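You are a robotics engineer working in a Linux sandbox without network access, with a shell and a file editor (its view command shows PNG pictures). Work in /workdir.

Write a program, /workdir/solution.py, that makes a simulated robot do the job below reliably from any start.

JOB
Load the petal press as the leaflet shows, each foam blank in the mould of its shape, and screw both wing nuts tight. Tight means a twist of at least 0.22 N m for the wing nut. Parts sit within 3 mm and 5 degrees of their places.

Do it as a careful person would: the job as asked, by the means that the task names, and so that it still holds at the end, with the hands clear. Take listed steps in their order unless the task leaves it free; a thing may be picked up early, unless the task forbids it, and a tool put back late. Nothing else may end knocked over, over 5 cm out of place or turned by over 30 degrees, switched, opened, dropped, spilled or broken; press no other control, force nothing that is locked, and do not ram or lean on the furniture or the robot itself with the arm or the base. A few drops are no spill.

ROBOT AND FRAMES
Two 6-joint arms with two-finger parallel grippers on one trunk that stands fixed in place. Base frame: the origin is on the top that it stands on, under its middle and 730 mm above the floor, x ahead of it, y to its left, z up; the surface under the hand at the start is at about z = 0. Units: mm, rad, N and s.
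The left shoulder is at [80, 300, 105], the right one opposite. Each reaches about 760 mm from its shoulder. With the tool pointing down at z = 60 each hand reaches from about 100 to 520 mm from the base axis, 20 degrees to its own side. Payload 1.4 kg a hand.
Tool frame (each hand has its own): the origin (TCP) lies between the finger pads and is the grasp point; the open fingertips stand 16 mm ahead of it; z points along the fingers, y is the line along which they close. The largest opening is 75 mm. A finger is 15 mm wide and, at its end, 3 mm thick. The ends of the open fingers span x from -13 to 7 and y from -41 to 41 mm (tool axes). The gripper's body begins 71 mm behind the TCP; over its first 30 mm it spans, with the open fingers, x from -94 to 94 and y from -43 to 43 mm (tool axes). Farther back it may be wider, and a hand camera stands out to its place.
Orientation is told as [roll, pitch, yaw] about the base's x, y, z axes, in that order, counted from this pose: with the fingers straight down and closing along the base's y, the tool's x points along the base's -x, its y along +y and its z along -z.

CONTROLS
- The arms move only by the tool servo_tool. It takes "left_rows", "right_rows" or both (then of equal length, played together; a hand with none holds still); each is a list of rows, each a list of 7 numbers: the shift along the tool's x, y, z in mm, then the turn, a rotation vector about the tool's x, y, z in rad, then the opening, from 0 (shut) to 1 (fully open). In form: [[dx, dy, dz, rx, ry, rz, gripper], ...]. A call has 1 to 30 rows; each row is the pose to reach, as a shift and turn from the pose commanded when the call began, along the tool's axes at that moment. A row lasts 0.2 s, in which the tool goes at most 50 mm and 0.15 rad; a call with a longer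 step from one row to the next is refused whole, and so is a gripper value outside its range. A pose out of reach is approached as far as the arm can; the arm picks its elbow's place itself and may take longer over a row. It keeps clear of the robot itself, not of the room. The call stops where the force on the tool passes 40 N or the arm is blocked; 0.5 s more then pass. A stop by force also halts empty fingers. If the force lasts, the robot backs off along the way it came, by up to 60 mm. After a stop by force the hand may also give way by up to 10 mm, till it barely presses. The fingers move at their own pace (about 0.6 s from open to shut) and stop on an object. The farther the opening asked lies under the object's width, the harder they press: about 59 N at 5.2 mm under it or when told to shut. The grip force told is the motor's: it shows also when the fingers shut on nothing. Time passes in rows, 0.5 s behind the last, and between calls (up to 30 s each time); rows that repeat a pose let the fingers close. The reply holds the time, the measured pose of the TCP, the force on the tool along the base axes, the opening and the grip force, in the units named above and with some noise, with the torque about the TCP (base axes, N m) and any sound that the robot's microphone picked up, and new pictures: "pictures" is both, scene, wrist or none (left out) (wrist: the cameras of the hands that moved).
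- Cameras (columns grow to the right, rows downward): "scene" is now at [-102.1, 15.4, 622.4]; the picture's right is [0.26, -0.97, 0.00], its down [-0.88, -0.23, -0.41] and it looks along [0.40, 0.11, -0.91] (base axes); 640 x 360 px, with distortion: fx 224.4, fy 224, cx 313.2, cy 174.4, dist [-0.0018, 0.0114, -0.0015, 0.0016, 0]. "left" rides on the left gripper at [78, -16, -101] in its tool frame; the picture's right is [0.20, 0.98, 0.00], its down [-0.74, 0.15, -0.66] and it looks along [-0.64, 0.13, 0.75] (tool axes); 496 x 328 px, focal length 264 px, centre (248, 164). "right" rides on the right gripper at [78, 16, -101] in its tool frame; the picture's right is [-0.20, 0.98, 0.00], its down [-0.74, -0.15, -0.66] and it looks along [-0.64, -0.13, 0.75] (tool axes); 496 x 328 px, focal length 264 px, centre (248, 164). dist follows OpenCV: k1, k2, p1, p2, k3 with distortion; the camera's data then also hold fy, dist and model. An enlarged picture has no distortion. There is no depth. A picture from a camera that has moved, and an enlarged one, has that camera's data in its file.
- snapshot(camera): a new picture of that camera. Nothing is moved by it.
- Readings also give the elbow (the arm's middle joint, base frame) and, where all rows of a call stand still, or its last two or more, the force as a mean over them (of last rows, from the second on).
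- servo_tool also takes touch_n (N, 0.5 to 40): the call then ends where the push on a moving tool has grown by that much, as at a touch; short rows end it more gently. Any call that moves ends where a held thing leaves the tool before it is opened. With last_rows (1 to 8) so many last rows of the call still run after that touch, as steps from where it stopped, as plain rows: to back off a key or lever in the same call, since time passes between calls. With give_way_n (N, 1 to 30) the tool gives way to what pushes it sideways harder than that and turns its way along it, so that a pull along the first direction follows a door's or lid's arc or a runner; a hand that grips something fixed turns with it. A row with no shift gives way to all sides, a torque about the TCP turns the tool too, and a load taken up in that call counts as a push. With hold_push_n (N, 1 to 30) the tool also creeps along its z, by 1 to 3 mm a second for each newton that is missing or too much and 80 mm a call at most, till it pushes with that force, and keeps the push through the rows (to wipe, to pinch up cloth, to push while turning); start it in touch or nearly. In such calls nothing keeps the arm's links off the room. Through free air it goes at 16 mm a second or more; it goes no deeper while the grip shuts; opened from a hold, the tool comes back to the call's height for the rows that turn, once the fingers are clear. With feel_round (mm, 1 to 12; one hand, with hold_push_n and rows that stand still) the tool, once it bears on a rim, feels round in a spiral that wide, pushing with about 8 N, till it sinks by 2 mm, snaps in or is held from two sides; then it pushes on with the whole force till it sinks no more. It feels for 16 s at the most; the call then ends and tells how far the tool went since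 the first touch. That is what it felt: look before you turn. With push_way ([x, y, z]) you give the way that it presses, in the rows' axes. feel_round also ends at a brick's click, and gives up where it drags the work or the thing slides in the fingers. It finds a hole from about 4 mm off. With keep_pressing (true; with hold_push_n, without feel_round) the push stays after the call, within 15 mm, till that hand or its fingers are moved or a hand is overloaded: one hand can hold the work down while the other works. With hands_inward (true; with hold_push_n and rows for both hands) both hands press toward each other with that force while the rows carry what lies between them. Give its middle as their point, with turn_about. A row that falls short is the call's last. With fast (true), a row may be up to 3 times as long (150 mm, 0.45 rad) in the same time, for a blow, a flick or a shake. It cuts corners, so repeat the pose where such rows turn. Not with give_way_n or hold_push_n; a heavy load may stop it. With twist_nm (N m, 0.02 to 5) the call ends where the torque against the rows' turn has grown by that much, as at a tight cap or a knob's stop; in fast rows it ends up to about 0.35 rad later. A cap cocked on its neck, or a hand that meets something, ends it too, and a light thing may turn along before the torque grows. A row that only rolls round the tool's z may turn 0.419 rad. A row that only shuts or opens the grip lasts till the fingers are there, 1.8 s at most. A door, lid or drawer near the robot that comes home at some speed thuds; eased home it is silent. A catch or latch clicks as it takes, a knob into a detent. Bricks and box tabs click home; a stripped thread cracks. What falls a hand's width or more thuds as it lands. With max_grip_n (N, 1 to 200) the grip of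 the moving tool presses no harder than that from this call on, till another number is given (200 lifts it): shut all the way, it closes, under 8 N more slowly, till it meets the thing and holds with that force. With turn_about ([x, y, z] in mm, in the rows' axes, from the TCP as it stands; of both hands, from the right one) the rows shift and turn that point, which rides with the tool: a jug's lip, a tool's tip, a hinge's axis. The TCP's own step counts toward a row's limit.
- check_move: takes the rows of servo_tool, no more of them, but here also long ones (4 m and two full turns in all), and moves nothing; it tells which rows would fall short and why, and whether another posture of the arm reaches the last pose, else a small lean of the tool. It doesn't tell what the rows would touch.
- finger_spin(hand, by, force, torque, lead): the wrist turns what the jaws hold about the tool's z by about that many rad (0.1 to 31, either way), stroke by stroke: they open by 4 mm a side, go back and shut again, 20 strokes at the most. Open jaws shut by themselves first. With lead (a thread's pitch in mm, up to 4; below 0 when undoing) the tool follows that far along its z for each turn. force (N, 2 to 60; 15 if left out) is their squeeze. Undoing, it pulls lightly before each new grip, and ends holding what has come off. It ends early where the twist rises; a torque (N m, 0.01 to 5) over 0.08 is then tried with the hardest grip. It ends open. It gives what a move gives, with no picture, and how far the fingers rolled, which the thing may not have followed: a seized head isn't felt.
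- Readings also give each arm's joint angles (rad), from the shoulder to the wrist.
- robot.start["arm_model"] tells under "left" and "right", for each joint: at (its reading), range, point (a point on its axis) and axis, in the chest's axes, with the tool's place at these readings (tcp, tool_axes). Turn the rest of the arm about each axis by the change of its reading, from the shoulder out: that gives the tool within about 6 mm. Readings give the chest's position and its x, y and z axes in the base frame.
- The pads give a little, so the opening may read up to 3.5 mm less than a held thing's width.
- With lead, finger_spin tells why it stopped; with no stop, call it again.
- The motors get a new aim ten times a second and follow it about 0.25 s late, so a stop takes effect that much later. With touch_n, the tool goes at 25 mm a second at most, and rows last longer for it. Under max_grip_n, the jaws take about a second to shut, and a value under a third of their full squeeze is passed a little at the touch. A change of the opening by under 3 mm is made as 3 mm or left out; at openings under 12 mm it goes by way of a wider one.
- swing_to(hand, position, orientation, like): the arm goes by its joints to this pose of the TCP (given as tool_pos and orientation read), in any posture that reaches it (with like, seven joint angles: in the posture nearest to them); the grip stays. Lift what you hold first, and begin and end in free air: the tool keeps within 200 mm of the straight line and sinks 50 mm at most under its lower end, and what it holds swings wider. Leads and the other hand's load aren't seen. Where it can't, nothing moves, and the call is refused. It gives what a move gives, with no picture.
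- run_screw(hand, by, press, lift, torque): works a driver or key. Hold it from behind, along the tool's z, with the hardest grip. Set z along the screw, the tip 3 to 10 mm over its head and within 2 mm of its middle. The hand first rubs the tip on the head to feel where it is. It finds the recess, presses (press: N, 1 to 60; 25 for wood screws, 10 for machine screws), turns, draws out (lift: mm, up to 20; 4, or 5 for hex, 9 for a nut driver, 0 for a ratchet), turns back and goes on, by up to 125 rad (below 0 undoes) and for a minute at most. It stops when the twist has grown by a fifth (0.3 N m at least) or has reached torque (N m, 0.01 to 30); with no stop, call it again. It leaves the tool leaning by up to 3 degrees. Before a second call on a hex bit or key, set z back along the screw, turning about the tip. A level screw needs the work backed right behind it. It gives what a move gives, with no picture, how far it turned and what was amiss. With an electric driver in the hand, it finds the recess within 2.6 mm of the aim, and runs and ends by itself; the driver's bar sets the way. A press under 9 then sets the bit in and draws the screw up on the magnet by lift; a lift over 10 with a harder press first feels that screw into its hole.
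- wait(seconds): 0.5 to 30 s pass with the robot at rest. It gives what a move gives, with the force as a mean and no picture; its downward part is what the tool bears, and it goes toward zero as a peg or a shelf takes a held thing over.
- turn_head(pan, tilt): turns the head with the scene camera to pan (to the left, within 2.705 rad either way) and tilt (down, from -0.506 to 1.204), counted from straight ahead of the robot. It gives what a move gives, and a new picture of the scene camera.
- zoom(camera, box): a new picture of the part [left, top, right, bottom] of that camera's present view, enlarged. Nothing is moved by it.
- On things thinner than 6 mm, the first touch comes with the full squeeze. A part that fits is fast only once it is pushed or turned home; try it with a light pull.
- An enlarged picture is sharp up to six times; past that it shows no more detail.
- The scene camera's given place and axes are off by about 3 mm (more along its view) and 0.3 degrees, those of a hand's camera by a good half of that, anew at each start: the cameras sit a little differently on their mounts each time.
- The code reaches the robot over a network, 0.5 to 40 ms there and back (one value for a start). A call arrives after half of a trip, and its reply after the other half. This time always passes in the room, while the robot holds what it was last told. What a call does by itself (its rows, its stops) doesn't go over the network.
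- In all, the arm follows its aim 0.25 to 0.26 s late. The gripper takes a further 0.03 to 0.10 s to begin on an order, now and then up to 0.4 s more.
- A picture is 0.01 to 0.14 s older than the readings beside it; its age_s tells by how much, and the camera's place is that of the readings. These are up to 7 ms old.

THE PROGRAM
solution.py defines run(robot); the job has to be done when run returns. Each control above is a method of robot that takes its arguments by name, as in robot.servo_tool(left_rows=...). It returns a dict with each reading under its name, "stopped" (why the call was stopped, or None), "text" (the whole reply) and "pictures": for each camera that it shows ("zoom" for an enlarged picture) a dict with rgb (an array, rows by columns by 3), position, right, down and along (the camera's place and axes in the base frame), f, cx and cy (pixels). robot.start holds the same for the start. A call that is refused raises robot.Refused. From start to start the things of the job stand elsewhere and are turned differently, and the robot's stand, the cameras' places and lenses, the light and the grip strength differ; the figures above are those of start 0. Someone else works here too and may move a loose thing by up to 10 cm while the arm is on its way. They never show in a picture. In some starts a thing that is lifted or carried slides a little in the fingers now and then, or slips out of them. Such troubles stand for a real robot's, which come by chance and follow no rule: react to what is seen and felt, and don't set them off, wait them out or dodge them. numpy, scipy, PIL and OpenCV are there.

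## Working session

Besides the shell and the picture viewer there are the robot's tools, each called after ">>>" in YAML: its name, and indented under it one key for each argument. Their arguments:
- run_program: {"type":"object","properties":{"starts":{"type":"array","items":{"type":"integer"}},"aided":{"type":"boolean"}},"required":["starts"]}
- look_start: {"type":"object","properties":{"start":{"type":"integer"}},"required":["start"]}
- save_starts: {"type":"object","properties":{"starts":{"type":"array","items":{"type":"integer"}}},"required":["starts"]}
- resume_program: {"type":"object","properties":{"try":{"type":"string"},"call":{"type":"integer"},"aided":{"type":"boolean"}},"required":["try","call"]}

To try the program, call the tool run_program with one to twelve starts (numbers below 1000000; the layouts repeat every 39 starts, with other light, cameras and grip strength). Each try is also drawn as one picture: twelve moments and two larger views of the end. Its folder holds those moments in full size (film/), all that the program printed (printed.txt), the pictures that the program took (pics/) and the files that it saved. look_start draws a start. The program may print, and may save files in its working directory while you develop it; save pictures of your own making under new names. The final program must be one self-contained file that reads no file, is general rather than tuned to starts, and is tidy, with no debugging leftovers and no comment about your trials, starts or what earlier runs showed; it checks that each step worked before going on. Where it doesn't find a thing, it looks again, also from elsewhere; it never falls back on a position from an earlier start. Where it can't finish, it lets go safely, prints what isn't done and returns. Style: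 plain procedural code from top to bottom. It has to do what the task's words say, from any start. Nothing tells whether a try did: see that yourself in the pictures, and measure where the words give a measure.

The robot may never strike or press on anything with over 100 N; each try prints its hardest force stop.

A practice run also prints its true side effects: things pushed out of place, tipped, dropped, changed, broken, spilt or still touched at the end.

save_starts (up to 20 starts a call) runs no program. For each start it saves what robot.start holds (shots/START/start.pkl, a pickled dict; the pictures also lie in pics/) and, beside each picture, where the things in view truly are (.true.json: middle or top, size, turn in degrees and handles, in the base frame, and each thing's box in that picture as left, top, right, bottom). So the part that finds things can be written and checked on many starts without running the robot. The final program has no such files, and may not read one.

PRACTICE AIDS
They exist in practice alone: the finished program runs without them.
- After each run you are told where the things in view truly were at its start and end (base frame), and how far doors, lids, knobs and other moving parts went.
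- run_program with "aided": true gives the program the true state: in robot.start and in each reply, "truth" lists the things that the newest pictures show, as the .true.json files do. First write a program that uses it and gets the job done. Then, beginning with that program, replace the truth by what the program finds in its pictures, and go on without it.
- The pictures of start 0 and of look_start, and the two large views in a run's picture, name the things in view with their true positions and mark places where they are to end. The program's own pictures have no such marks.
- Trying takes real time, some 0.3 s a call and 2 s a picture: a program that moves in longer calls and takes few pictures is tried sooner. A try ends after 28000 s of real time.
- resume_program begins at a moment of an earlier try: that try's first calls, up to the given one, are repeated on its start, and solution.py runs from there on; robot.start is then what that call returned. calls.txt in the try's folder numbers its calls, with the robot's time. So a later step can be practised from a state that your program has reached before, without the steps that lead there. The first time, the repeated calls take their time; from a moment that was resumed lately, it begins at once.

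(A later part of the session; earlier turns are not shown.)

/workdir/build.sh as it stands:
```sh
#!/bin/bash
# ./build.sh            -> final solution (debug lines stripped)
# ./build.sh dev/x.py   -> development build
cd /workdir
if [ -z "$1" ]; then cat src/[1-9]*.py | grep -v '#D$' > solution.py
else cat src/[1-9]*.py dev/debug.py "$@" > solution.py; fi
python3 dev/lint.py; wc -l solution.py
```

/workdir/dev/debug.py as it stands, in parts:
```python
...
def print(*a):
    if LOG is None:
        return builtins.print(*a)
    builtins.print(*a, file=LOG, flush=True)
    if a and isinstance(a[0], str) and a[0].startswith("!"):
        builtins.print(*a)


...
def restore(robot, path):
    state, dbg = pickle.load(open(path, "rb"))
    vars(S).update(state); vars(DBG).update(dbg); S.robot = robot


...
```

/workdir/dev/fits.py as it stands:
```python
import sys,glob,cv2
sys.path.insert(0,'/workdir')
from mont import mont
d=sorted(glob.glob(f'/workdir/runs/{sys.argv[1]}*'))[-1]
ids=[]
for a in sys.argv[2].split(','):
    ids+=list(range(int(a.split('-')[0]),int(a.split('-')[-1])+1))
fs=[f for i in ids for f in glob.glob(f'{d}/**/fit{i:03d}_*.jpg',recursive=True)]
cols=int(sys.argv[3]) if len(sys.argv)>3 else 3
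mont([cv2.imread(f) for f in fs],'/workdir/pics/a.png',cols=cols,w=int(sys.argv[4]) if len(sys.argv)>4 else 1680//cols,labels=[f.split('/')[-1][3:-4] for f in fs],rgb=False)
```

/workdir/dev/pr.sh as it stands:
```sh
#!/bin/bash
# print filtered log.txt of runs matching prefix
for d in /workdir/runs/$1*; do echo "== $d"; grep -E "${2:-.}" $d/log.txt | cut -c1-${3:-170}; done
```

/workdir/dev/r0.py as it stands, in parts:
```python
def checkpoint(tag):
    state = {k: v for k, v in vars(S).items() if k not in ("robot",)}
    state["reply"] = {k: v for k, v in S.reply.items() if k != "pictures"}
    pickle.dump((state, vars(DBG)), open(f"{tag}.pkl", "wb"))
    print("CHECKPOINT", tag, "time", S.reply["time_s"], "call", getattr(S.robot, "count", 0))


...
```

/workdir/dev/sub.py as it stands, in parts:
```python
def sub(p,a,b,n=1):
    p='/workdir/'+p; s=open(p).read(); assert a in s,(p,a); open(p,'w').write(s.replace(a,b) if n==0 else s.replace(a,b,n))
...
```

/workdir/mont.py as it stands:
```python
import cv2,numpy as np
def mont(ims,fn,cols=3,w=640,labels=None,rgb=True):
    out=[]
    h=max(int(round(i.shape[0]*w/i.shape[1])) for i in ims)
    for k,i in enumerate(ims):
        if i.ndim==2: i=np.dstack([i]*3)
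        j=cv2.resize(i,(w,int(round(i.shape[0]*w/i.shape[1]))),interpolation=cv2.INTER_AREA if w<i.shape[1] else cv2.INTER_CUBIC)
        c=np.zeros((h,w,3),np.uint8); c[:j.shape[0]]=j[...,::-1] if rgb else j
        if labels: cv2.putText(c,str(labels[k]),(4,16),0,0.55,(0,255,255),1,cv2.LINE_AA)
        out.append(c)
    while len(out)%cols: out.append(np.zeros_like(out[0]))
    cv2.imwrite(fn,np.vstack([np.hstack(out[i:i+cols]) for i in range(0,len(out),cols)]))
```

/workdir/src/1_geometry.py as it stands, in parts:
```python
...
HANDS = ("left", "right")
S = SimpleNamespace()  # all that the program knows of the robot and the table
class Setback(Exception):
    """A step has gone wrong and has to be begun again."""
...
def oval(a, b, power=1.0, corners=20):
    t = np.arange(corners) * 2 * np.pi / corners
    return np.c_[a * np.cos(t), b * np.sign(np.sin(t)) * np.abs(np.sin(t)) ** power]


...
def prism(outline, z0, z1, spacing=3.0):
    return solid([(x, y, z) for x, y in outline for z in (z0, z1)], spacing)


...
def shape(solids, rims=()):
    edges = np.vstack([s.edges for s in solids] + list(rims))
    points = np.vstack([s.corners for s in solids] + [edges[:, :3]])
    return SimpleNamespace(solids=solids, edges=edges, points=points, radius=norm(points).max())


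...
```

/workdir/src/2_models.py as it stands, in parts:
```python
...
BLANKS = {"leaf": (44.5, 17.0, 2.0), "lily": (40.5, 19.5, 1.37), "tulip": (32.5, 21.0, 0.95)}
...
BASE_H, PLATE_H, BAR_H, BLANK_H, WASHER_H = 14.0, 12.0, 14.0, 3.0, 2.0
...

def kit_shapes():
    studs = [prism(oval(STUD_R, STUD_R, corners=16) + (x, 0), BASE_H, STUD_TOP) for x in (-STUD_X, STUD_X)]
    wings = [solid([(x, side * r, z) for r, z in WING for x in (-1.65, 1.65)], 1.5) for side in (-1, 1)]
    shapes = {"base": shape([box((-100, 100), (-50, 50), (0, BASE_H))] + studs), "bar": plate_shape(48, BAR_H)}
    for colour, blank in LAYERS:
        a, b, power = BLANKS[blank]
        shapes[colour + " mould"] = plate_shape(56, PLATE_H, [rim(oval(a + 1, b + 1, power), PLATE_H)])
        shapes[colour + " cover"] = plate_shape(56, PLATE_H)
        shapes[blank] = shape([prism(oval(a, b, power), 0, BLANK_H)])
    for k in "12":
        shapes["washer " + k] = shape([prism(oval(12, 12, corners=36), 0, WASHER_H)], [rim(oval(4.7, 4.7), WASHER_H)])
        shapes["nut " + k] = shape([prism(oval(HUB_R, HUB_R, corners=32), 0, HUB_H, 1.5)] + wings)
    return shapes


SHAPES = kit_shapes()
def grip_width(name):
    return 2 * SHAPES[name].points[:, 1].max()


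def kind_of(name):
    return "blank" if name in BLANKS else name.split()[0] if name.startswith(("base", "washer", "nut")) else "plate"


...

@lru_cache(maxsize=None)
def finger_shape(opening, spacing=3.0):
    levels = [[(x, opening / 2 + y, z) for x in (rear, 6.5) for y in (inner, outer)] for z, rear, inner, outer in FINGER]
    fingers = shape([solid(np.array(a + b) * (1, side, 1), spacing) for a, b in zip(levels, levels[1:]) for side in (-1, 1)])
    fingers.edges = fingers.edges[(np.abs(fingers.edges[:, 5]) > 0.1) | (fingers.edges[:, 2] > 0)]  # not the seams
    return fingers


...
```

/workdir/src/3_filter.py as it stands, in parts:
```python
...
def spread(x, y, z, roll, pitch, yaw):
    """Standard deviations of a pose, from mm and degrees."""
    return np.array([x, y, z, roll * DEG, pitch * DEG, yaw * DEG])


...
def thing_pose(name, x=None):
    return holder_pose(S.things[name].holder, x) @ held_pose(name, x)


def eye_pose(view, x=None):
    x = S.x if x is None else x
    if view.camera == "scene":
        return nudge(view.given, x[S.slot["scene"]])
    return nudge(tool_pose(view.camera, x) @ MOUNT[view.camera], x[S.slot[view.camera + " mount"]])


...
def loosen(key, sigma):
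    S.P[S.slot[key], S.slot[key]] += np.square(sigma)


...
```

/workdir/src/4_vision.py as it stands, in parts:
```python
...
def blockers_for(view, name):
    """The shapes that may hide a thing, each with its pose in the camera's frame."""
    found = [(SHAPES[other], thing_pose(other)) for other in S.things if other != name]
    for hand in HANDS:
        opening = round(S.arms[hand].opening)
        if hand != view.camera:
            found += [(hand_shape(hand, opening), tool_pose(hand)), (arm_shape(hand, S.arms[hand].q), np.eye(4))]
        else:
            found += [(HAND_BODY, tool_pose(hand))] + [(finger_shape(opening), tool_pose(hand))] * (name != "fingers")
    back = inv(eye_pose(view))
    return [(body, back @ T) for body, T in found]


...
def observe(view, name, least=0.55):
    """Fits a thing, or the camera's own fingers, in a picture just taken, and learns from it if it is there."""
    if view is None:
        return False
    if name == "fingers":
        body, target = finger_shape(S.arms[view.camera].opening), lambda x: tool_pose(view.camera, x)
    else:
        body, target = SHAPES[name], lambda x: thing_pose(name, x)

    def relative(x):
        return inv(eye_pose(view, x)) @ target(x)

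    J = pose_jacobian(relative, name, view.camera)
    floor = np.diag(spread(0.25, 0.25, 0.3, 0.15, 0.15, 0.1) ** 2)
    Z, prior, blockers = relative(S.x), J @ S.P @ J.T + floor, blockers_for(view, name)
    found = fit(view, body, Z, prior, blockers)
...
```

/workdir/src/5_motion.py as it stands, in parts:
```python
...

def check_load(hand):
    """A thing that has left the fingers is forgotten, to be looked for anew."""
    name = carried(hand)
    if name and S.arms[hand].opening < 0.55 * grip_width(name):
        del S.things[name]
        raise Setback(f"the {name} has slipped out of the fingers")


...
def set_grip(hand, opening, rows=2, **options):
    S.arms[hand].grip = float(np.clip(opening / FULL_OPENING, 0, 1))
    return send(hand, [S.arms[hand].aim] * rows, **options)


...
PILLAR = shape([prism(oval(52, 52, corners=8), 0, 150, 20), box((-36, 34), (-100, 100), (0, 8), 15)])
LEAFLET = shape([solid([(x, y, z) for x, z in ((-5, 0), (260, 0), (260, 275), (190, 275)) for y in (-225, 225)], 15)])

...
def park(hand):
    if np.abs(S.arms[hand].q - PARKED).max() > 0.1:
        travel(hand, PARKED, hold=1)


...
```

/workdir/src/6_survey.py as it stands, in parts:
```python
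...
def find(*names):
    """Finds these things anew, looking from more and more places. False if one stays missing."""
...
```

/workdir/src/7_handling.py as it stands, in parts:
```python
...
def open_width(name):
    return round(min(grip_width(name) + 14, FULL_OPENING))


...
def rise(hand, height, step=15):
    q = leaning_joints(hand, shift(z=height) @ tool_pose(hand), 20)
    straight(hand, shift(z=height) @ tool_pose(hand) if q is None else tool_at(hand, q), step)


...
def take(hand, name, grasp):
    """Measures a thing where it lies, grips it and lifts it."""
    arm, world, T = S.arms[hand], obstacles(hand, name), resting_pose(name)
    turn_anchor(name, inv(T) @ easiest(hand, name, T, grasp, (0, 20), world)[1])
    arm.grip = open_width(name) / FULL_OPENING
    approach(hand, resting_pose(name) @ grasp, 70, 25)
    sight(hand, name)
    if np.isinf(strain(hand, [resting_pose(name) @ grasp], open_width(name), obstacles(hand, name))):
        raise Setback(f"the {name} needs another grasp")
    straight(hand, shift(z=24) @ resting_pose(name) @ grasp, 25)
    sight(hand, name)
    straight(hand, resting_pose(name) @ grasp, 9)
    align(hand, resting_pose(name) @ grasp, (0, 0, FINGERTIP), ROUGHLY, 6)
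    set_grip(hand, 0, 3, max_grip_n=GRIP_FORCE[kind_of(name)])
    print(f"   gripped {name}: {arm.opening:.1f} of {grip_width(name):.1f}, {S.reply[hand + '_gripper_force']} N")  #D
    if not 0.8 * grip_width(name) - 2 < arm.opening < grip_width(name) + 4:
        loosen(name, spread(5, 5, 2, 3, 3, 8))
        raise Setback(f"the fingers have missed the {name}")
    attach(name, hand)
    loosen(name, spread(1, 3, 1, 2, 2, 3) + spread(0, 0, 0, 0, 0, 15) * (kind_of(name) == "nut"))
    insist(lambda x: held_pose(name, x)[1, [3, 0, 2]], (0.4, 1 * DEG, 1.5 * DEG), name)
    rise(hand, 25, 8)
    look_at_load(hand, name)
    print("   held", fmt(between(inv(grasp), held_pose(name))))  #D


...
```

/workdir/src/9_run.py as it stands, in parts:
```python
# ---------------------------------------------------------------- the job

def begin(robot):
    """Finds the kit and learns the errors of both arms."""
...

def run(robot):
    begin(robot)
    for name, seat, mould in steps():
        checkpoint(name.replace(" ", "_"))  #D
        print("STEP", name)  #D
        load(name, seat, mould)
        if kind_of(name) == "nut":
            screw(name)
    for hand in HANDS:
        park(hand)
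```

```bash
cd /workdir && cat dev/sub.py && python3 - <<'E'
import re
p='src/5_motion.py'
s=open(p).read()
s=s.replace("for x, z in ((-5, 0), (260, 0), (260, 275), (190, 275))","for x, z in ((15, 0), (280, 0), (280, 275), (210, 275))")
open(p,'w').write(s)
E
./build.sh dev/r0.py
```

```text
def sub(p,a,b,n=1):
    p='/workdir/'+p; s=open(p).read(); assert a in s,(p,a); open(p,'w').write(s.replace(a,b) if n==0 else s.replace(a,b,n))
def redef(p,name,new):
    """replace a top-level function"""
    import re
    p='/workdir/'+p; s=open(p).read(); m=re.search(r'^def '+name+r'\(.*?(?=^\S|\Z)',s.replace('\n\n\n','\n\n\n'),re.S|re.M)
    i=s.index('\ndef '+name+'(')+1; j=s.index('\n\n\n',i)
    open(p,'w').write(s[:i]+new.strip('\n')+s[j:])
1754 solution.py
```

>>> run_program:
  starts: [7]
  aided: true

```text
start 7: the program ran to its end; ended at 202 s after 136 calls; force stops 0; side effects: none; picture: runs/032_start7/film.png
truly, at the start (base frame, mm): press base middle [400.0, 187.0, 59.0], turned 106.0 degrees; petal mould middle [362.0, 647.0, 12.0], turned -120.0 degrees; leaf blank middle [375.0, 385.0, 16.0], turned -90.0 degrees; mould cover middle [491.0, -184.0, 12.0], turned -79.0 degrees; petal mould middle [539.0, 504.0, 12.0], turned -178.0 degrees; lily blank middle [480.0, 385.0, 16.0], turned -90.0 degrees; mould cover middle [370.0, -142.0, 12.0], turned 83.0 degrees; petal mould middle [208.0, 518.0, 12.0], turned 59.0 degrees; tulip blank middle [270.0, 385.0, 16.0], turned -90.0 degrees; mould cover middle [232.0, -146.0, 12.0], turned 33.0 degrees; clamp bar middle [440.0, 5.0, 13.0], turned 0.0 degrees; washer middle [315.0, 35.0, 15.0], turned 90.0 degrees; washer middle [315.0, -27.0, 15.0], turned 90.0 degrees; wing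 nut middle [160.0, 34.0, 9.0], turned -135.0 degrees; wing nut middle [232.0, -44.0, 15.0], turned -36.0 degrees; parts board middle [375.0, 485.0, 7.0], turned -90.0 degrees
truly, at the end (base frame, mm): press base middle [400.0, 187.0, 59.0], turned 106.0 degrees; petal mould middle [400.0, 188.0, 20.0], turned 106.0 degrees; leaf blank middle [394.0, 199.0, 26.0], turned -69.0 degrees; mould cover middle [462.0, -130.0, 12.0], turned -79.0 degrees; petal mould middle [539.0, 504.0, 12.0], turned -178.0 degrees; lily blank middle [480.0, 385.0, 16.0], turned -90.0 degrees; mould cover middle [370.0, -142.0, 12.0], turned 83.0 degrees; petal mould middle [208.0, 518.0, 12.0], turned 59.0 degrees; tulip blank middle [270.0, 385.0, 16.0], turned -90.0 degrees; mould cover middle [232.0, -146.0, 12.0], turned 33.0 degrees; clamp bar middle [440.0, 5.0, 13.0], turned 0.0 degrees; washer middle [315.0, 35.0, 15.0], turned 90.0 degrees; washer middle [315.0, -27.0, 15.0], turned 90.0 degrees; wing nut middle [160.0, 34.0, 9.0], turned -135.0 degrees; wing nut middle [235.0, -45.0, 14.0], turned -36.0 degrees; parts board middle [375.0, -95.0, 7.0], turned -90.0 degrees
! SETBACK the blue cover isn't where it was
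```

```bash
cd /workdir && dev/pr.sh 032 | grep -v candidate | head -230
```

```text
== /workdir/runs/032_start7
   travel left h=0 margin=5 ends 30 30
   travel right h=0 margin=5 ends 30 30
   fit#1 scene base: q=0.87 n=460 chi=5.4 d=[ 1.08 -7.04 -2.43  0.52 -0.04 -2.11]
   fit#2 scene bar: q=0.95 n=212 chi=2.0 d=[ 4.85  0.55 -0.14  0.09 -0.53 -0.1 ]
   veins 0.64
   veins 0.08
   fit#3 scene blue mould: q=0.91 n=300 chi=11.4 d=[ 6.99 -2.88  4.17 -2.25  2.74 -0.54]
   veins 0.64
   fit#4 scene blue cover: q=0.94 n=280 chi=6.8 d=[-1.14 -8.12  1.26 -0.18  0.02 -0.78]
   fit#5 scene leaf: q=0.89 n=104 chi=6.7 d=[ 1.14 -4.62  4.79  0.18 -0.79  0.54]
   veins 0.09
   fit#6 scene orange mould: q=0.90 n=300 chi=17.7 d=[ 9.98  2.15  4.46 -0.12  3.41  1.83]
   veins 0.55
   fit#7 scene orange cover: q=0.93 n=280 chi=7.0 d=[ 1.   -8.51  0.72 -0.25 -0.14 -1.21]
   fit#8 scene lily: q=0.96 n=92 chi=2.4 d=[-0.45 -3.52  2.44 -0.1  -0.14 -0.18]
   veins 0.73
   veins 0.10
   fit#9 scene teal mould: q=0.93 n=298 chi=4.1 d=[ 3.2  -4.22 -1.75 -3.93 -2.81 -0.8 ]
   veins 0.71
   fit#10 scene teal cover: q=0.90 n=280 chi=4.0 d=[ 4.47 -4.37 -0.4  -0.18 -0.14  2.71]
   fit#11 scene tulip: q=0.94 n=80 chi=3.8 d=[ 1.8  -4.2   1.51  0.2   0.05  5.5 ]
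   fit#12 scene washer 1: q=0.88 n=76 chi=2.7 d=[ 5.07 -0.92  0.74 -0.   -0.03 -0.  ]
   nut overlap 0.75
   fit#13 scene nut 1: q=0.76 n=137 chi=0.9 d=[ 1.97 -0.08 -1.14 -3.9   1.31  2.26]
   fit#14 scene washer 2: q=0.86 n=75 chi=2.2 d=[ 4.03 -1.49  1.17  0.02 -0.02 -0.  ]
   nut overlap 0.79
   fit#15 scene nut 2: q=0.87 n=138 chi=0.7 d=[ 1.23 -1.18  0.   -1.87  3.25  1.51]
   leaflet [524. 140.   0.]
   travel left h=0 margin=5 ends 30 30
   fit#16 left fingers: q=0.83 n=146 chi=0.2 d=[-0.46  0.56 -0.31 -0.01 -0.04 -0.02]
   fit#17 left base: q=0.72 n=435 chi=7.1 d=[ 24.3   10.27 -12.1    3.86  -3.09   1.66]
   travel left h=0 margin=5 ends 30 30
   fit#18 left fingers: q=0.75 n=146 chi=0.1 d=[-0.07 -0.    0.04  0.06 -0.01 -0.01]
   fit#19 left base: q=0.70 n=420 chi=1.2 d=[ 1.57  0.04 -1.11  0.25 -0.11  0.35]
   travel left h=0 margin=5 ends 30 30
   fit#20 left base: q=0.78 n=364 chi=1.5 d=[ 1.22 -0.86 -0.82 -0.25 -0.42  0.06]
   travel left h=0 margin=1 ends 30 30
   fit#21 left base: q=0.73 n=400 chi=1.2 d=[ 0.4  -1.25  1.08 -0.15 -0.03  0.18]
   travel left h=0 margin=5 ends 30 30
   travel right h=110 margin=0 ends 30 30
   fit#22 right fingers: q=0.79 n=148 chi=2.0 d=[-0.26 -0.81  2.84  0.14  0.02 -0.02]
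   fit#23 right base: q=0.78 n=409 chi=1.6 d=[ 5.    2.82  2.36  0.68 -1.52 -0.65]
   travel right h=160 margin=5 ends 30 30
   fit#24 right fingers: q=0.83 n=144 chi=0.1 d=[-0.01 -0.05  0.14  0.05 -0.04 -0.  ]
   fit#25 right base: q=0.81 n=455 chi=2.1 d=[1.1  0.74 0.33 0.17 0.01 0.51]
   travel right h=0 margin=1 ends 30 30
   fit#26 right base: q=0.79 n=382 chi=1.3 d=[ 1.47  0.49  0.4   0.03 -0.14  0.05]
   travel right h=160 margin=5 ends 30 30
   fit#27 right base: q=0.88 n=371 chi=3.3 d=[ 1.64 -0.94  1.72 -0.12 -0.36  0.2 ]
   left zeros [ 0.47 -0.29 -0.25 -4.33 -0.94  1.89] +- [0.35 0.34 0.68 0.69 0.19 0.36]
   left sag [ 0.   -0.02 -0.01 -0.04 -0.04 -0.02] +- [0.01 0.17 0.28 0.14 0.1  0.09]
   foot [-16.69  -1.84   3.16] +- [1.93 2.18 3.17]
   left mount [-0.63 -0.67 -0.11 -0.03  0.08  0.05] +- [0.46 0.38 0.48 0.11 0.16 0.13]
   scene [-1.51  1.69 -0.41  0.29 -0.09 -0.31] +- [2.04 2.05 1.19 0.14 0.14 0.21]
   right zeros [ 0.3  -0.33  0.07  0.76 -1.5  -0.84] +- [0.32 0.49 0.6  0.63 0.26 0.38]
   right sag [ 0.    0.    0.01 -0.   -0.03 -0.07] +- [0.01 0.16 0.28 0.15 0.11 0.09]
   foot [ 3.78  2.06 -0.45] +- [2.3  1.85 3.23]
   right mount [ 0.47  1.68 -2.42  0.07  0.14  0.08] +- [0.46 0.38 0.5  0.11 0.16 0.13]
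   scene [-1.51  1.69 -0.41  0.29 -0.09 -0.31] +- [2.04 2.05 1.19 0.14 0.14 0.21]
CHECKPOINT blue_mould time 84.9 call 52
STEP blue mould
   plan blue mould: 4 ways from 9.3, direct 9.4, relay inf
   way left [ 32.91   0.   -17.94  -0.   -12.    -0.  ]
   travel right h=160 margin=5 ends 30 30
   travel left h=0 margin=5 ends 30 30
   fit#28 left blue mould: q=0.87 n=239 chi=0.7 d=[-1.39 -1.2  -0.9  -0.09  0.    0.07]
   fit#29 left blue mould: q=0.87 n=221 chi=0.4 d=[-0.28 -0.21  0.08 -0.04 -0.02 -0.01]
   align 5 [-0.49 -0.73 -0.85  0.49  0.16  0.13]
   gripped blue mould: 55.8 of 56.0, 53.6 N
   TRUTH petal mould (361.0, 646.0, 31.0) -120.0 4
   fit#30 left blue mould: q=0.86 n=225 chi=0.1 d=[ 0.07 -0.17  0.14 -0.07  0.07  0.03]
   held [-0.32 -0.1   0.83  0.07 -0.38  0.02]
   travel left h=210 margin=3 ends 13 22
   TRUTH petal mould (399.0, 186.0, 140.0) 105.0 1
   TRUTH leaflet (648.0, 159.0, 133.0) -89.0 0
   fit#31 left blue mould: q=0.81 n=225 chi=0.2 d=[ 0.11 -0.07  0.04  0.01 -0.02  0.07]
   fit#32 left base: q=0.79 n=52 chi=1.4 d=[ 0.25 -1.2  -0.26 -0.02  0.03  0.05]
   align 4 [ 0.1   0.15 -0.98 -0.13  0.42 -0.13]
   TRUTH petal mould (401.0, 188.0, 128.0) 106.0 0
   fit#33 left blue mould: q=0.83 n=225 chi=0.1 d=[ 0.09 -0.    0.07  0.02 -0.01  0.03]
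   fit#34 left base: q=0.93 n=65 chi=1.6 d=[-0.22  0.87 -0.43  0.   -0.04  0.08]
   off [ 0.43 -0.78  4.47  0.39  0.03 -0.15]
   align 13 [-0.01  0.01 -0.58 -0.44  0.58  0.05]
   TRUTH petal mould (400.0, 188.0, 128.0) 106.0 1
   fit#35 left blue mould: q=0.83 n=225 chi=0.0 d=[ 0.04 -0.01  0.05 -0.01 -0.04  0.01]
   fit#36 left base: q=0.92 n=64 chi=0.6 d=[-0.32 -0.52 -0.03 -0.1   0.02  0.05]
   off [0.28 0.33 4.46 0.75 0.18 0.03]
   TRUTH petal mould (400.0, 187.0, 108.0) 106.0 4
   fit#37 left blue mould: q=0.85 n=201 chi=0.0 d=[ 0.12  0.03  0.12 -0.03  0.02  0.01]
   fit#38 left base: q=0.80 n=98 chi=0.4 d=[-0.13 -0.32  0.09 -0.01  0.11  0.07]
   REL blue mould on base [  0.2    0.25 102.56   3.65  -1.55   0.07]
   REL blue mould on base [ 0.86 -0.14 15.39 -0.05  0.32  0.19]
   TRUTH petal mould (400.0, 188.0, 20.0) 106.0 0
   fit#39 left base: q=0.86 n=254 chi=0.3 d=[ 0.23  0.53 -0.4  -0.01 -0.06 -0.04]
   fit#40 left blue mould: q=0.90 n=135 chi=0.9 d=[ 0.18 -0.65  1.06  0.08  0.06  0.07]
   REL blue mould on base [ 0.1  -0.51 14.99  0.08  0.06  0.06]
CHECKPOINT leaf time 151.2 call 100
STEP leaf
   plan leaf: 2 ways from 10.4, direct 10.5, relay inf
   way left [  3.86  -0.   -12.61  -0.   -16.    -0.  ]
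   travel left h=210 margin=5 ends 30 30
   fit#41 left leaf: q=0.84 n=100 chi=2.3 d=[-1.26  0.78  0.77  0.18  0.6  -0.57]
   fit#42 left leaf: q=0.85 n=100 chi=0.4 d=[ 0.37  0.01 -0.17  0.03  0.22 -0.07]
   align 0 [ 0.6   0.31 -0.23  0.24 -0.37 -0.03]
   gripped leaf: 26.6 of 34.0, 6.3 N
   TRUTH leaf blank (378.0, 385.0, 42.0) -90.0 0
   fit#43 left leaf: q=0.28 n=74 chi=0.0 d=[-0.15 -0.06  0.03  0.07 -0.79 -0.32]
   TRUTH leaf blank (377.0, 385.0, 42.0) -90.0 0
   fit#44 left leaf: q=0.51 n=71 chi=0.0 d=[-7.04  0.92 -4.37  0.18  6.8  -4.42]
   held [0.32 0.01 0.43 0.12 0.03 0.01]
   travel left h=210 margin=3 ends 19 22
   TRUTH leaf blank (398.0, 184.0, 138.0) -75.0 1
   fit#45 left leaf: q=0.66 n=73 chi=8.6 d=[-16.07  -3.26 -14.78   2.79   9.7   -2.38]
   fit#46 left base: q=0.98 n=89 chi=2.6 d=[ 0.99 -1.19 -0.43 -0.04 -0.09  0.21]
   TRUTH leaf blank (400.0, 199.0, 64.0) -72.0 5
   fit#47 left leaf: q=0.65 n=55 chi=5.6 d=[-1.26 -2.08 -4.74  1.29  3.69 -1.81]
   fit#48 left base: q=0.77 n=197 chi=2.1 d=[-0.4   0.94 -0.25 -0.1  -0.02 -0.05]
   fit#49 left blue mould: q=0.83 n=82 chi=0.2 d=[ 0.09  0.06  0.1   0.05 -0.17 -0.05]
   align 1 [ 0.09  0.08  0.77 -0.25 -0.13  0.28]
   TRUTH leaf blank (395.0, 197.0, 48.0) -72.0 8
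   fit#50 left leaf: q=0.53 n=74 chi=0.0 d=[-0.37 -0.18 -0.82 -0.02  0.44 -0.14]
   fit#51 left base: q=0.73 n=196 chi=1.8 d=[-0.72  0.04  0.29 -0.09 -0.08 -0.04]
   fit#52 left blue mould: q=0.90 n=129 chi=0.2 d=[ 0.15  0.09  0.29 -0.06 -0.1   0.02]
   fit#53 left leaf: q=0.64 n=62 chi=1.2 d=[-3.65 -1.12 -3.85 -0.13  1.61 -0.7 ]
   off [-0.79 -0.72  3.12  0.22  0.77  0.11]
   align 3 [ 0.02  0.13 -1.01 -0.63  0.24 -0.44]
   TRUTH leaf blank (394.0, 198.0, 48.0) -72.0 8
   fit#54 left leaf: q=0.58 n=76 chi=0.3 d=[-0.21 -0.17 -0.68  0.01  0.44 -0.13]
   fit#55 left base: q=0.74 n=192 chi=1.0 d=[-0.19 -0.39  0.07 -0.06 -0.05 -0.05]
   fit#56 left blue mould: q=0.87 n=90 chi=0.3 d=[ 0.1  -0.18 -0.02  0.04 -0.02 -0.01]
   off [-0.28 -0.18  2.31  0.42  0.98 -0.54]
   TRUTH leaf blank (393.0, 198.0, 41.0) -72.0 8
   fit#57 left leaf: q=0.69 n=32 chi=0.2 d=[-0.02 -0.09  0.13 -0.04  0.07  0.04]
   fit#58 left base: q=0.73 n=182 chi=0.6 d=[ 0.    0.27 -0.05  0.04 -0.05 -0.03]
   fit#59 left blue mould: q=0.88 n=95 chi=0.4 d=[ 0.32  0.12  0.04 -0.01  0.04  0.  ]
   REL leaf on blue mould [ 0.21  0.81  9.57  1.38  0.3  -0.47]
   TRUTH leaf blank (394.0, 199.0, 26.0) -69.0 6
   fit#60 left blue mould: q=0.85 n=128 chi=0.4 d=[ 0.24  0.11 -0.33 -0.01 -0.04  0.03]
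   fit#61 left leaf: not in view
   REL leaf on blue mould [ 0.16  0.82  5.63  1.43  0.3  -0.48]
CHECKPOINT blue_cover time 185.8 call 127
STEP blue cover
   plan blue cover: 6 ways from 5.0, direct inf, relay 5.1
   relay right [ 40.   0. -17.   0.   0.   0.] [ 67.94 125.23   0.  ] 5.7570226284859105
   travel left h=0 margin=5 ends 30 30
   travel right h=0 margin=5 ends 30 30
   fit#62 right blue cover: q=0.92 n=219 chi=5.0 d=[ 0.8   4.63  0.41  0.31 -0.19  0.45]
   TRUTH mould cover (462.0, -130.0, 12.0) -79.0 0
   TRUTH wing nut (235.0, -45.0, 14.0) -36.0 90
   fit#63 right blue cover: q=0.46 n=272 chi=0.0 d=[ 4.23 18.55 -2.68  0.92  0.3   0.22]
   veins 0.63
   fit#64 right blue cover: q=0.93 n=165 chi=0.3 d=[-1.67 -0.05 -1.31  1.31  0.19 -0.19]
! SETBACK the blue cover isn't where it was
```

View /workdir/runs/032_start7/film.png

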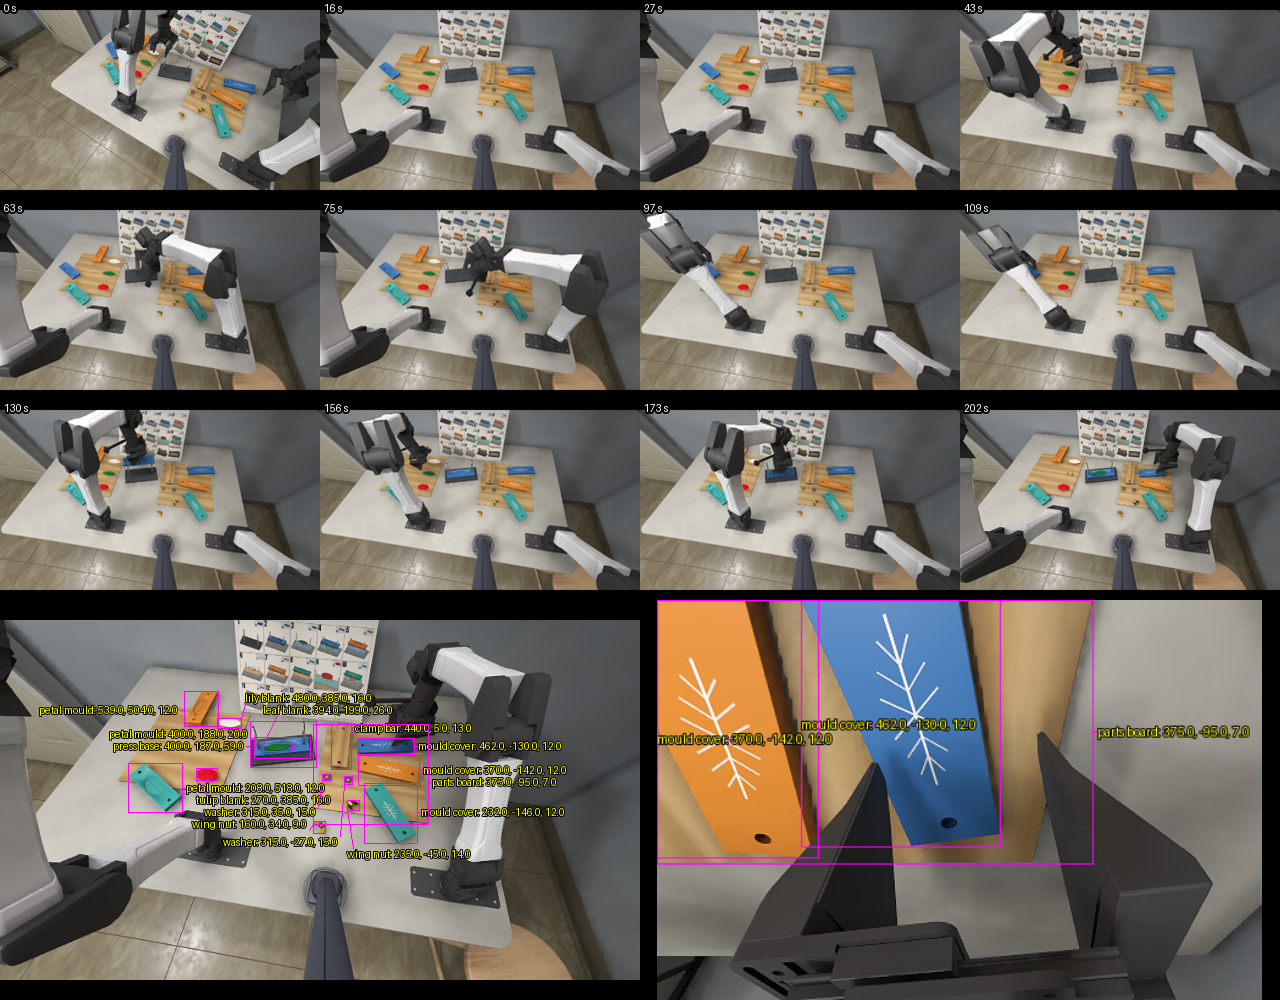

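```bash
cd /workdir && python3 dev/fits.py 032 42,43,45,47,50,57,60,36,38 3
```

```text
(no output)
```

View /workdir/pics/a.png

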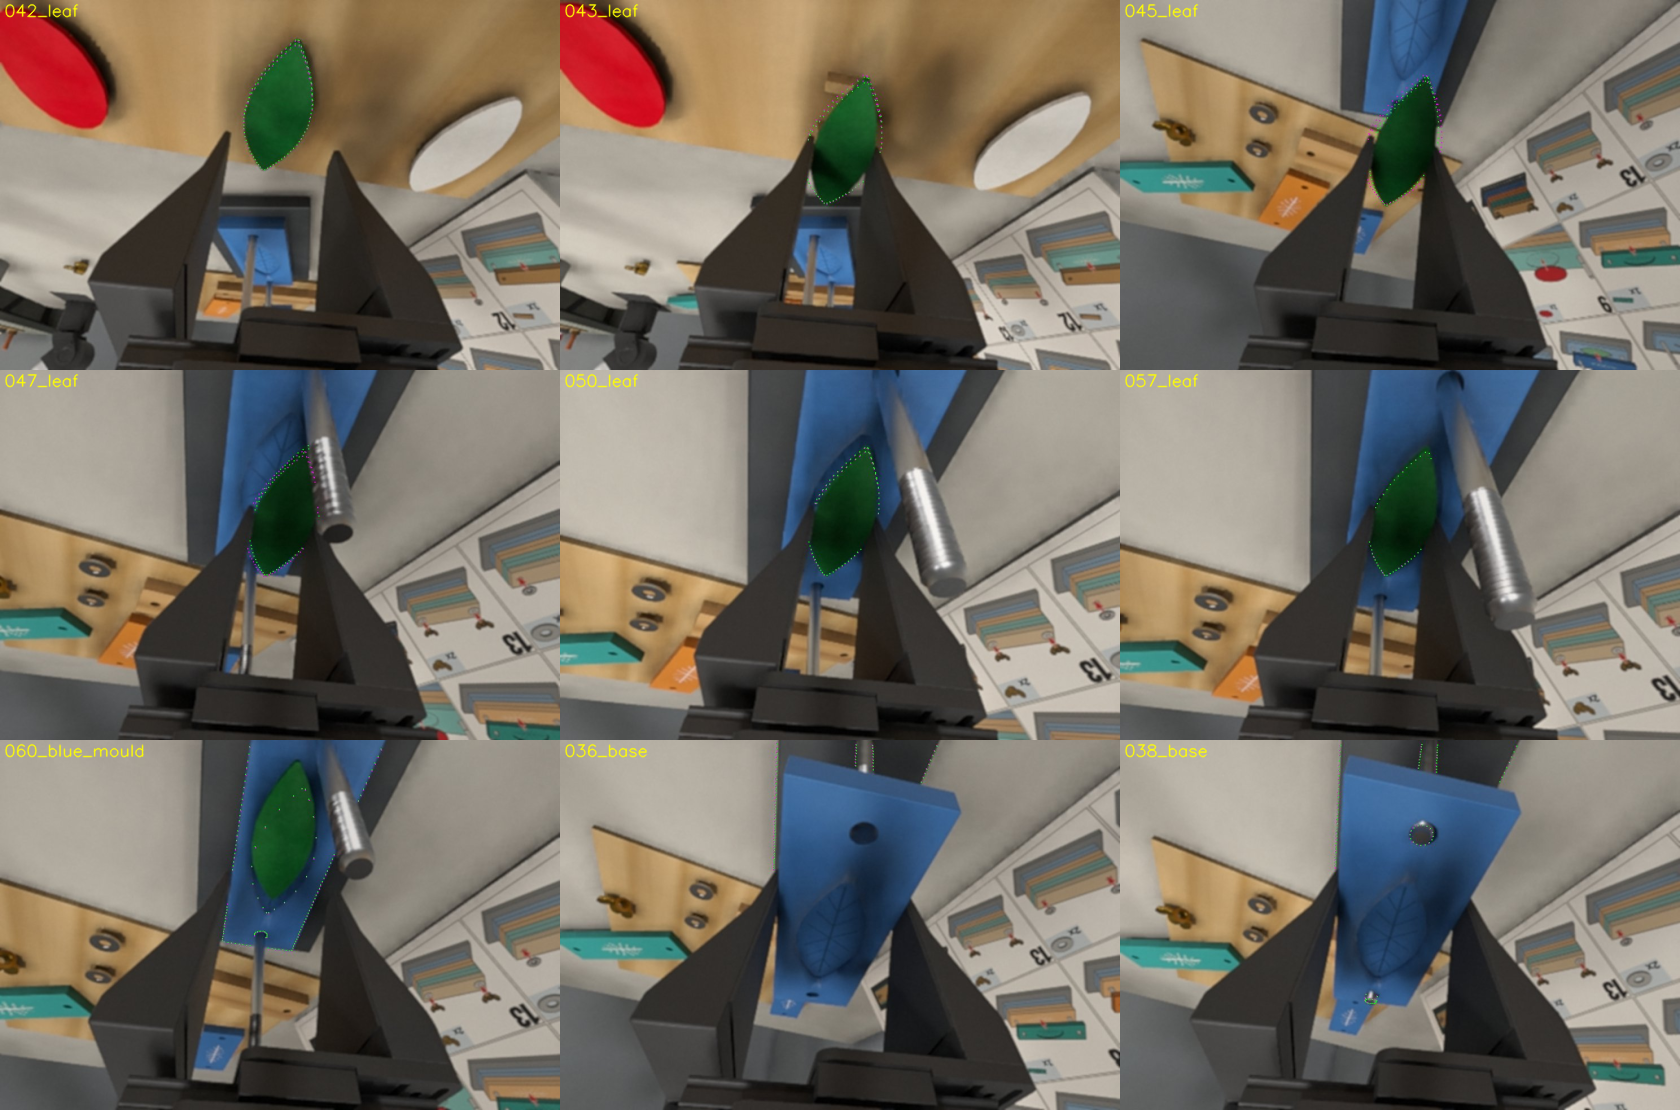

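```bash
cd /workdir && grep -h "STOPPED" runs/0[12]*/log.txt | sort | uniq -c | sort -rn | head; python3 - <<'E'
import sys; sys.path.insert(0,'dev')
from sub import *
sub('src/2_models.py','''def kit_shapes():''','''@lru_cache(maxsize=None)
def blank_shape(name, width):
    a, _, power = BLANKS[name]
    return shape([prism(oval(a, width / 2, power), 0, BLANK_H)])


def kit_shapes():''')
sub('src/2_models.py','''shapes[blank] = shape([prism(oval(a, b, power), 0, BLANK_H)])''','''shapes[blank] = blank_shape(blank, 2 * b)''')
sub('src/3_filter.py','''def eye_pose(view, x=None):''','''def shape_of(name):
    """A thing's shape as it is now: fingers squash a foam blank."""
    holder = S.things[name].holder
    if name in BLANKS and holder in HANDS:
        return blank_shape(name, round(2 * max(S.arms[holder].opening, 10)) / 2 + 0.3)
    return SHAPES[name]


def eye_pose(view, x=None):''')
sub('src/4_vision.py','''found = [(SHAPES[other], thing_pose(other)) for other in S.things if other != name]''','''found = [(shape_of(other), thing_pose(other)) for other in S.things if other != name]''')
sub('src/4_vision.py','''body, target = SHAPES[name], lambda x: thing_pose(name, x)''','''body, target = shape_of(name), lambda x: thing_pose(name, x)''')
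sub('src/5_motion.py','''    if name and S.arms[hand].opening < 0.55 * grip_width(name):''','''    if name and (S.arms[hand].opening < 0.5 * grip_width(name) or "left the" in (stopped or "")):''')
sub('src/5_motion.py','''def check_load(hand):''','''def check_load(hand, stopped):''')
sub('src/5_motion.py','''        check_load(hand)
''','''        check_load(hand, reply["stopped"])
''')
sub('src/7_handling.py','''    if not 0.8 * grip_width(name) - 2 < arm.opening < grip_width(name) + 4:
        loosen(name, spread(5, 5, 2, 3, 3, 8))
''','''    if not (0.6 if name in BLANKS else 0.85) * grip_width(name) < arm.opening < grip_width(name) + 4:
        set_grip(hand, open_width(name), 3, max_grip_n=200)
        rise(hand, 40)
        loosen(name, spread(5, 5, 2, 3, 3, 8))
''')
open('src/9_run.py','w').write(open('src/9_run.py').read().split('def run(robot):')[0]+'''def persist(step, name, *details):
    """Does a step with a thing, beginning it again after each setback."""
    for tries_left in range(7, -1, -1):
        try:
            if name not in S.things and not find(name):
                raise Setback(f"the {name} isn't to be found")
            return step(name, *details)
        except Setback as setback:
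            print("! setback:", setback)  #D
            if not tries_left:
                raise


def run(robot):
    begin(robot)
    for name, seat, mould in steps():
        checkpoint(name.replace(" ", "_"))  #D
        print("STEP", name)  #D
        persist(load, name, seat, mould)
        if kind_of(name) == "nut":
            persist(screw, name)
    for hand in HANDS:
        park(hand)
''')
E
cat > dev/resume.sh <<'E'
#!/bin/bash
# dev/resume.sh RUNPREFIX STEP [LASTSTEP] -> builds a solution that resumes at a checkpoint; prints try and call
cd /workdir
d=$(ls -d runs/$1* | head -1); tag=${2// /_}
call=$(grep "CHECKPOINT $tag " $d/log.txt | head -1 | awk '{print $NF}')
cat > /tmp/resume.py <<P


real_steps = steps


def begin(robot):
    restore(robot, "/workdir/$d/$tag.pkl")
    robot.count = $call


def steps():
    names = [s[0] for s in real_steps()]
    return list(real_steps())[names.index("$2"):names.index("${3:-nut 2}") + 1]
P
./build.sh dev/r0.py /tmp/resume.py $4
echo "try=$d call=$call"
E
chmod +x dev/resume.sh; dev/resume.sh 032 leaf "blue cover"; sed -n 98,103p runs/032_start7/calls.txt | cut -c1-150
```

```text
      1    STOPPED stopped in row 9 (left hand): the torque grew by the amount asked; the commanded pose is now the measured one
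      1    STOPPED stopped in row 4 (left hand): the held thing left the tool; the commanded pose is now the measured one
1762 solution.py
try=runs/032_start7 call=100
98 148.7 s servo_tool
99 151.2 s servo_tool
100 151.2 s snapshot
101 155.9 s servo_tool
102 155.9 s snapshot
103 157.5 s servo_tool
```

>>> resume_program:
  try: "runs/032_start7"
  call: 100
  aided: true

```text
start 7: the program crashed; ended at 151 s after 0 calls; force stops 0; side effects: none; picture: runs/033_start7/film.png
truly, at the start (base frame, mm): press base middle [400.0, 187.0, 59.0], turned 106.0 degrees; petal mould middle [362.0, 647.0, 12.0], turned -120.0 degrees; leaf blank middle [375.0, 385.0, 16.0], turned -90.0 degrees; mould cover middle [491.0, -184.0, 12.0], turned -79.0 degrees; petal mould middle [539.0, 504.0, 12.0], turned -178.0 degrees; lily blank middle [480.0, 385.0, 16.0], turned -90.0 degrees; mould cover middle [370.0, -142.0, 12.0], turned 83.0 degrees; petal mould middle [208.0, 518.0, 12.0], turned 59.0 degrees; tulip blank middle [270.0, 385.0, 16.0], turned -90.0 degrees; mould cover middle [232.0, -146.0, 12.0], turned 33.0 degrees; clamp bar middle [440.0, 5.0, 13.0], turned 0.0 degrees; washer middle [315.0, 35.0, 15.0], turned 90.0 degrees; washer middle [315.0, -27.0, 15.0], turned 90.0 degrees; wing nut middle [160.0, 34.0, 9.0], turned -135.0 degrees; wing nut middle [232.0, -44.0, 15.0], turned -36.0 degrees; parts board middle [375.0, 485.0, 7.0], turned -90.0 degrees
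truly, at the end (base frame, mm): press base middle [400.0, 187.0, 59.0], turned 106.0 degrees; petal mould middle [400.0, 188.0, 20.0], turned 106.0 degrees; leaf blank middle [375.0, 385.0, 16.0], turned -90.0 degrees; mould cover middle [491.0, -184.0, 12.0], turned -79.0 degrees; petal mould middle [539.0, 504.0, 12.0], turned -178.0 degrees; lily blank middle [480.0, 385.0, 16.0], turned -90.0 degrees; mould cover middle [370.0, -142.0, 12.0], turned 83.0 degrees; petal mould middle [208.0, 518.0, 12.0], turned 59.0 degrees; tulip blank middle [270.0, 385.0, 16.0], turned -90.0 degrees; mould cover middle [232.0, -146.0, 12.0], turned 33.0 degrees; clamp bar middle [440.0, 5.0, 13.0], turned 0.0 degrees; washer middle [315.0, 35.0, 15.0], turned 90.0 degrees; washer middle [315.0, -27.0, 15.0], turned 90.0 degrees; wing nut middle [160.0, 34.0, 9.0], turned -135.0 degrees; wing nut middle [232.0, -44.0, 15.0], turned -36.0 degrees; leaflet middle [648.0, 159.0, 133.0], turned -89.0 degrees
Traceback (most recent call last):
  File "solution.py", line 1736, in <module>
    real_run, real_begin = run, begin
                                ^^^^^
NameError: name 'begin' is not defined
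```

```bash
cd /workdir && head -30 src/9_run.py; grep -n "^def " src/9_run.py; ls old; grep -n "def begin" -A32 runs/032_start7/*.py | head -5; ls runs/032_start7 | head -20 | tr '\n' ' '
```

```text
def persist(step, name, *details):
    """Does a step with a thing, beginning it again after each setback."""
    for tries_left in range(7, -1, -1):
        try:
            if name not in S.things and not find(name):
                raise Setback(f"the {name} isn't to be found")
            return step(name, *details)
        except Setback as setback:
            print("! setback:", setback)  #D
            if not tries_left:
                raise


def run(robot):
    begin(robot)
    for name, seat, mould in steps():
        checkpoint(name.replace(" ", "_"))  #D
        print("STEP", name)  #D
        persist(load, name, seat, mould)
        if kind_of(name) == "nut":
            persist(screw, name)
    for hand in HANDS:
        park(hand)
1:def persist(step, name, *details):
14:def run(robot):
cal5.pkl
exp.py
fit0.py
kin0.py
mot0.py
t1.py
t2.py
t3.py
t4.py
t5.py
t6.py
t7.py
t8.py
t9.py
1537:def begin(robot):
1538-    """Finds the kit and learns the errors of both arms."""
1539-    S.robot, S.reply = robot, robot.start
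1540-    start_arms()
1541-    start_filter()
blue_cover.pkl blue_mould.pkl calls.txt film film.png fit001_base.jpg fit002_bar.jpg fit003_blue_mould.jpg fit004_blue_cover.jpg fit005_leaf.jpg fit006_orange_mould.jpg fit007_orange_cover.jpg fit008_lily.jpg fit009_teal_mould.jpg fit010_teal_cover.jpg fit011_tulip.jpg fit012_washer_1.jpg fit013_nut_1.jpg fit014_washer_2.jpg fit015_nut_2.jpg 
```

```bash
cd /workdir && python3 - <<'E'
import glob
s=open(glob.glob('runs/032_start7/*.py')[0]).read()
a=s.index('\n\n# ---------------------------------------------------------------- the job'); b=s.index('def run(robot):')
t=open('src/9_run.py').read()
open('src/9_run.py','w').write(s[a:b]+t)
E
which git && (git init -q . 2>/dev/null; printf 'runs\nshots\npics\nstart0\nold\n__pycache__\n' > .gitignore; git add -A >/dev/null; git -c user.name=a -c user.email=a@b commit -qm pipeline); dev/resume.sh 032 leaf "blue cover"
```

```text
1798 solution.py
try=runs/032_start7 call=100
which: no git in (/usr/local/sbin:/usr/local/bin:/usr/sbin:/usr/bin:/sbin:/bin)
```

>>> resume_program:
  try: "runs/032_start7"
  call: 100
  aided: true

```text
start 7: the program ran to its end; ended at 324 s after 126 calls; force stops 0; side effects: none; picture: runs/034_start7/film.png
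truly, at the start (base frame, mm): press base middle [400.0, 187.0, 59.0], turned 106.0 degrees; petal mould middle [362.0, 647.0, 12.0], turned -120.0 degrees; leaf blank middle [375.0, 385.0, 16.0], turned -90.0 degrees; mould cover middle [491.0, -184.0, 12.0], turned -79.0 degrees; petal mould middle [539.0, 504.0, 12.0], turned -178.0 degrees; lily blank middle [480.0, 385.0, 16.0], turned -90.0 degrees; mould cover middle [370.0, -142.0, 12.0], turned 83.0 degrees; petal mould middle [208.0, 518.0, 12.0], turned 59.0 degrees; tulip blank middle [270.0, 385.0, 16.0], turned -90.0 degrees; mould cover middle [232.0, -146.0, 12.0], turned 33.0 degrees; clamp bar middle [440.0, 5.0, 13.0], turned 0.0 degrees; washer middle [315.0, 35.0, 15.0], turned 90.0 degrees; washer middle [315.0, -27.0, 15.0], turned 90.0 degrees; wing nut middle [160.0, 34.0, 9.0], turned -135.0 degrees; wing nut middle [232.0, -44.0, 15.0], turned -36.0 degrees; parts board middle [375.0, 485.0, 7.0], turned -90.0 degrees
truly, at the end (base frame, mm): press base middle [400.0, 187.0, 59.0], turned 106.0 degrees; petal mould middle [401.0, 188.0, 20.0], turned 106.0 degrees; mould cover middle [401.0, 188.0, 32.0], turned -74.0 degrees; petal mould middle [539.0, 504.0, 12.0], turned -178.0 degrees; lily blank middle [480.0, 385.0, 16.0], turned -90.0 degrees; mould cover middle [370.0, -142.0, 12.0], turned 83.0 degrees; petal mould middle [208.0, 518.0, 12.0], turned 59.0 degrees; tulip blank middle [270.0, 385.0, 16.0], turned -90.0 degrees; mould cover middle [232.0, -146.0, 12.0], turned 33.0 degrees; clamp bar middle [440.0, 5.0, 13.0], turned 0.0 degrees; washer middle [315.0, 35.0, 15.0], turned 90.0 degrees; washer middle [315.0, -27.0, 15.0], turned 90.0 degrees; wing nut middle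 [160.0, 34.0, 9.0], turned -135.0 degrees; wing nut middle [235.0, -45.0, 14.0], turned -36.0 degrees
! setback: the blue cover isn't where it was
```

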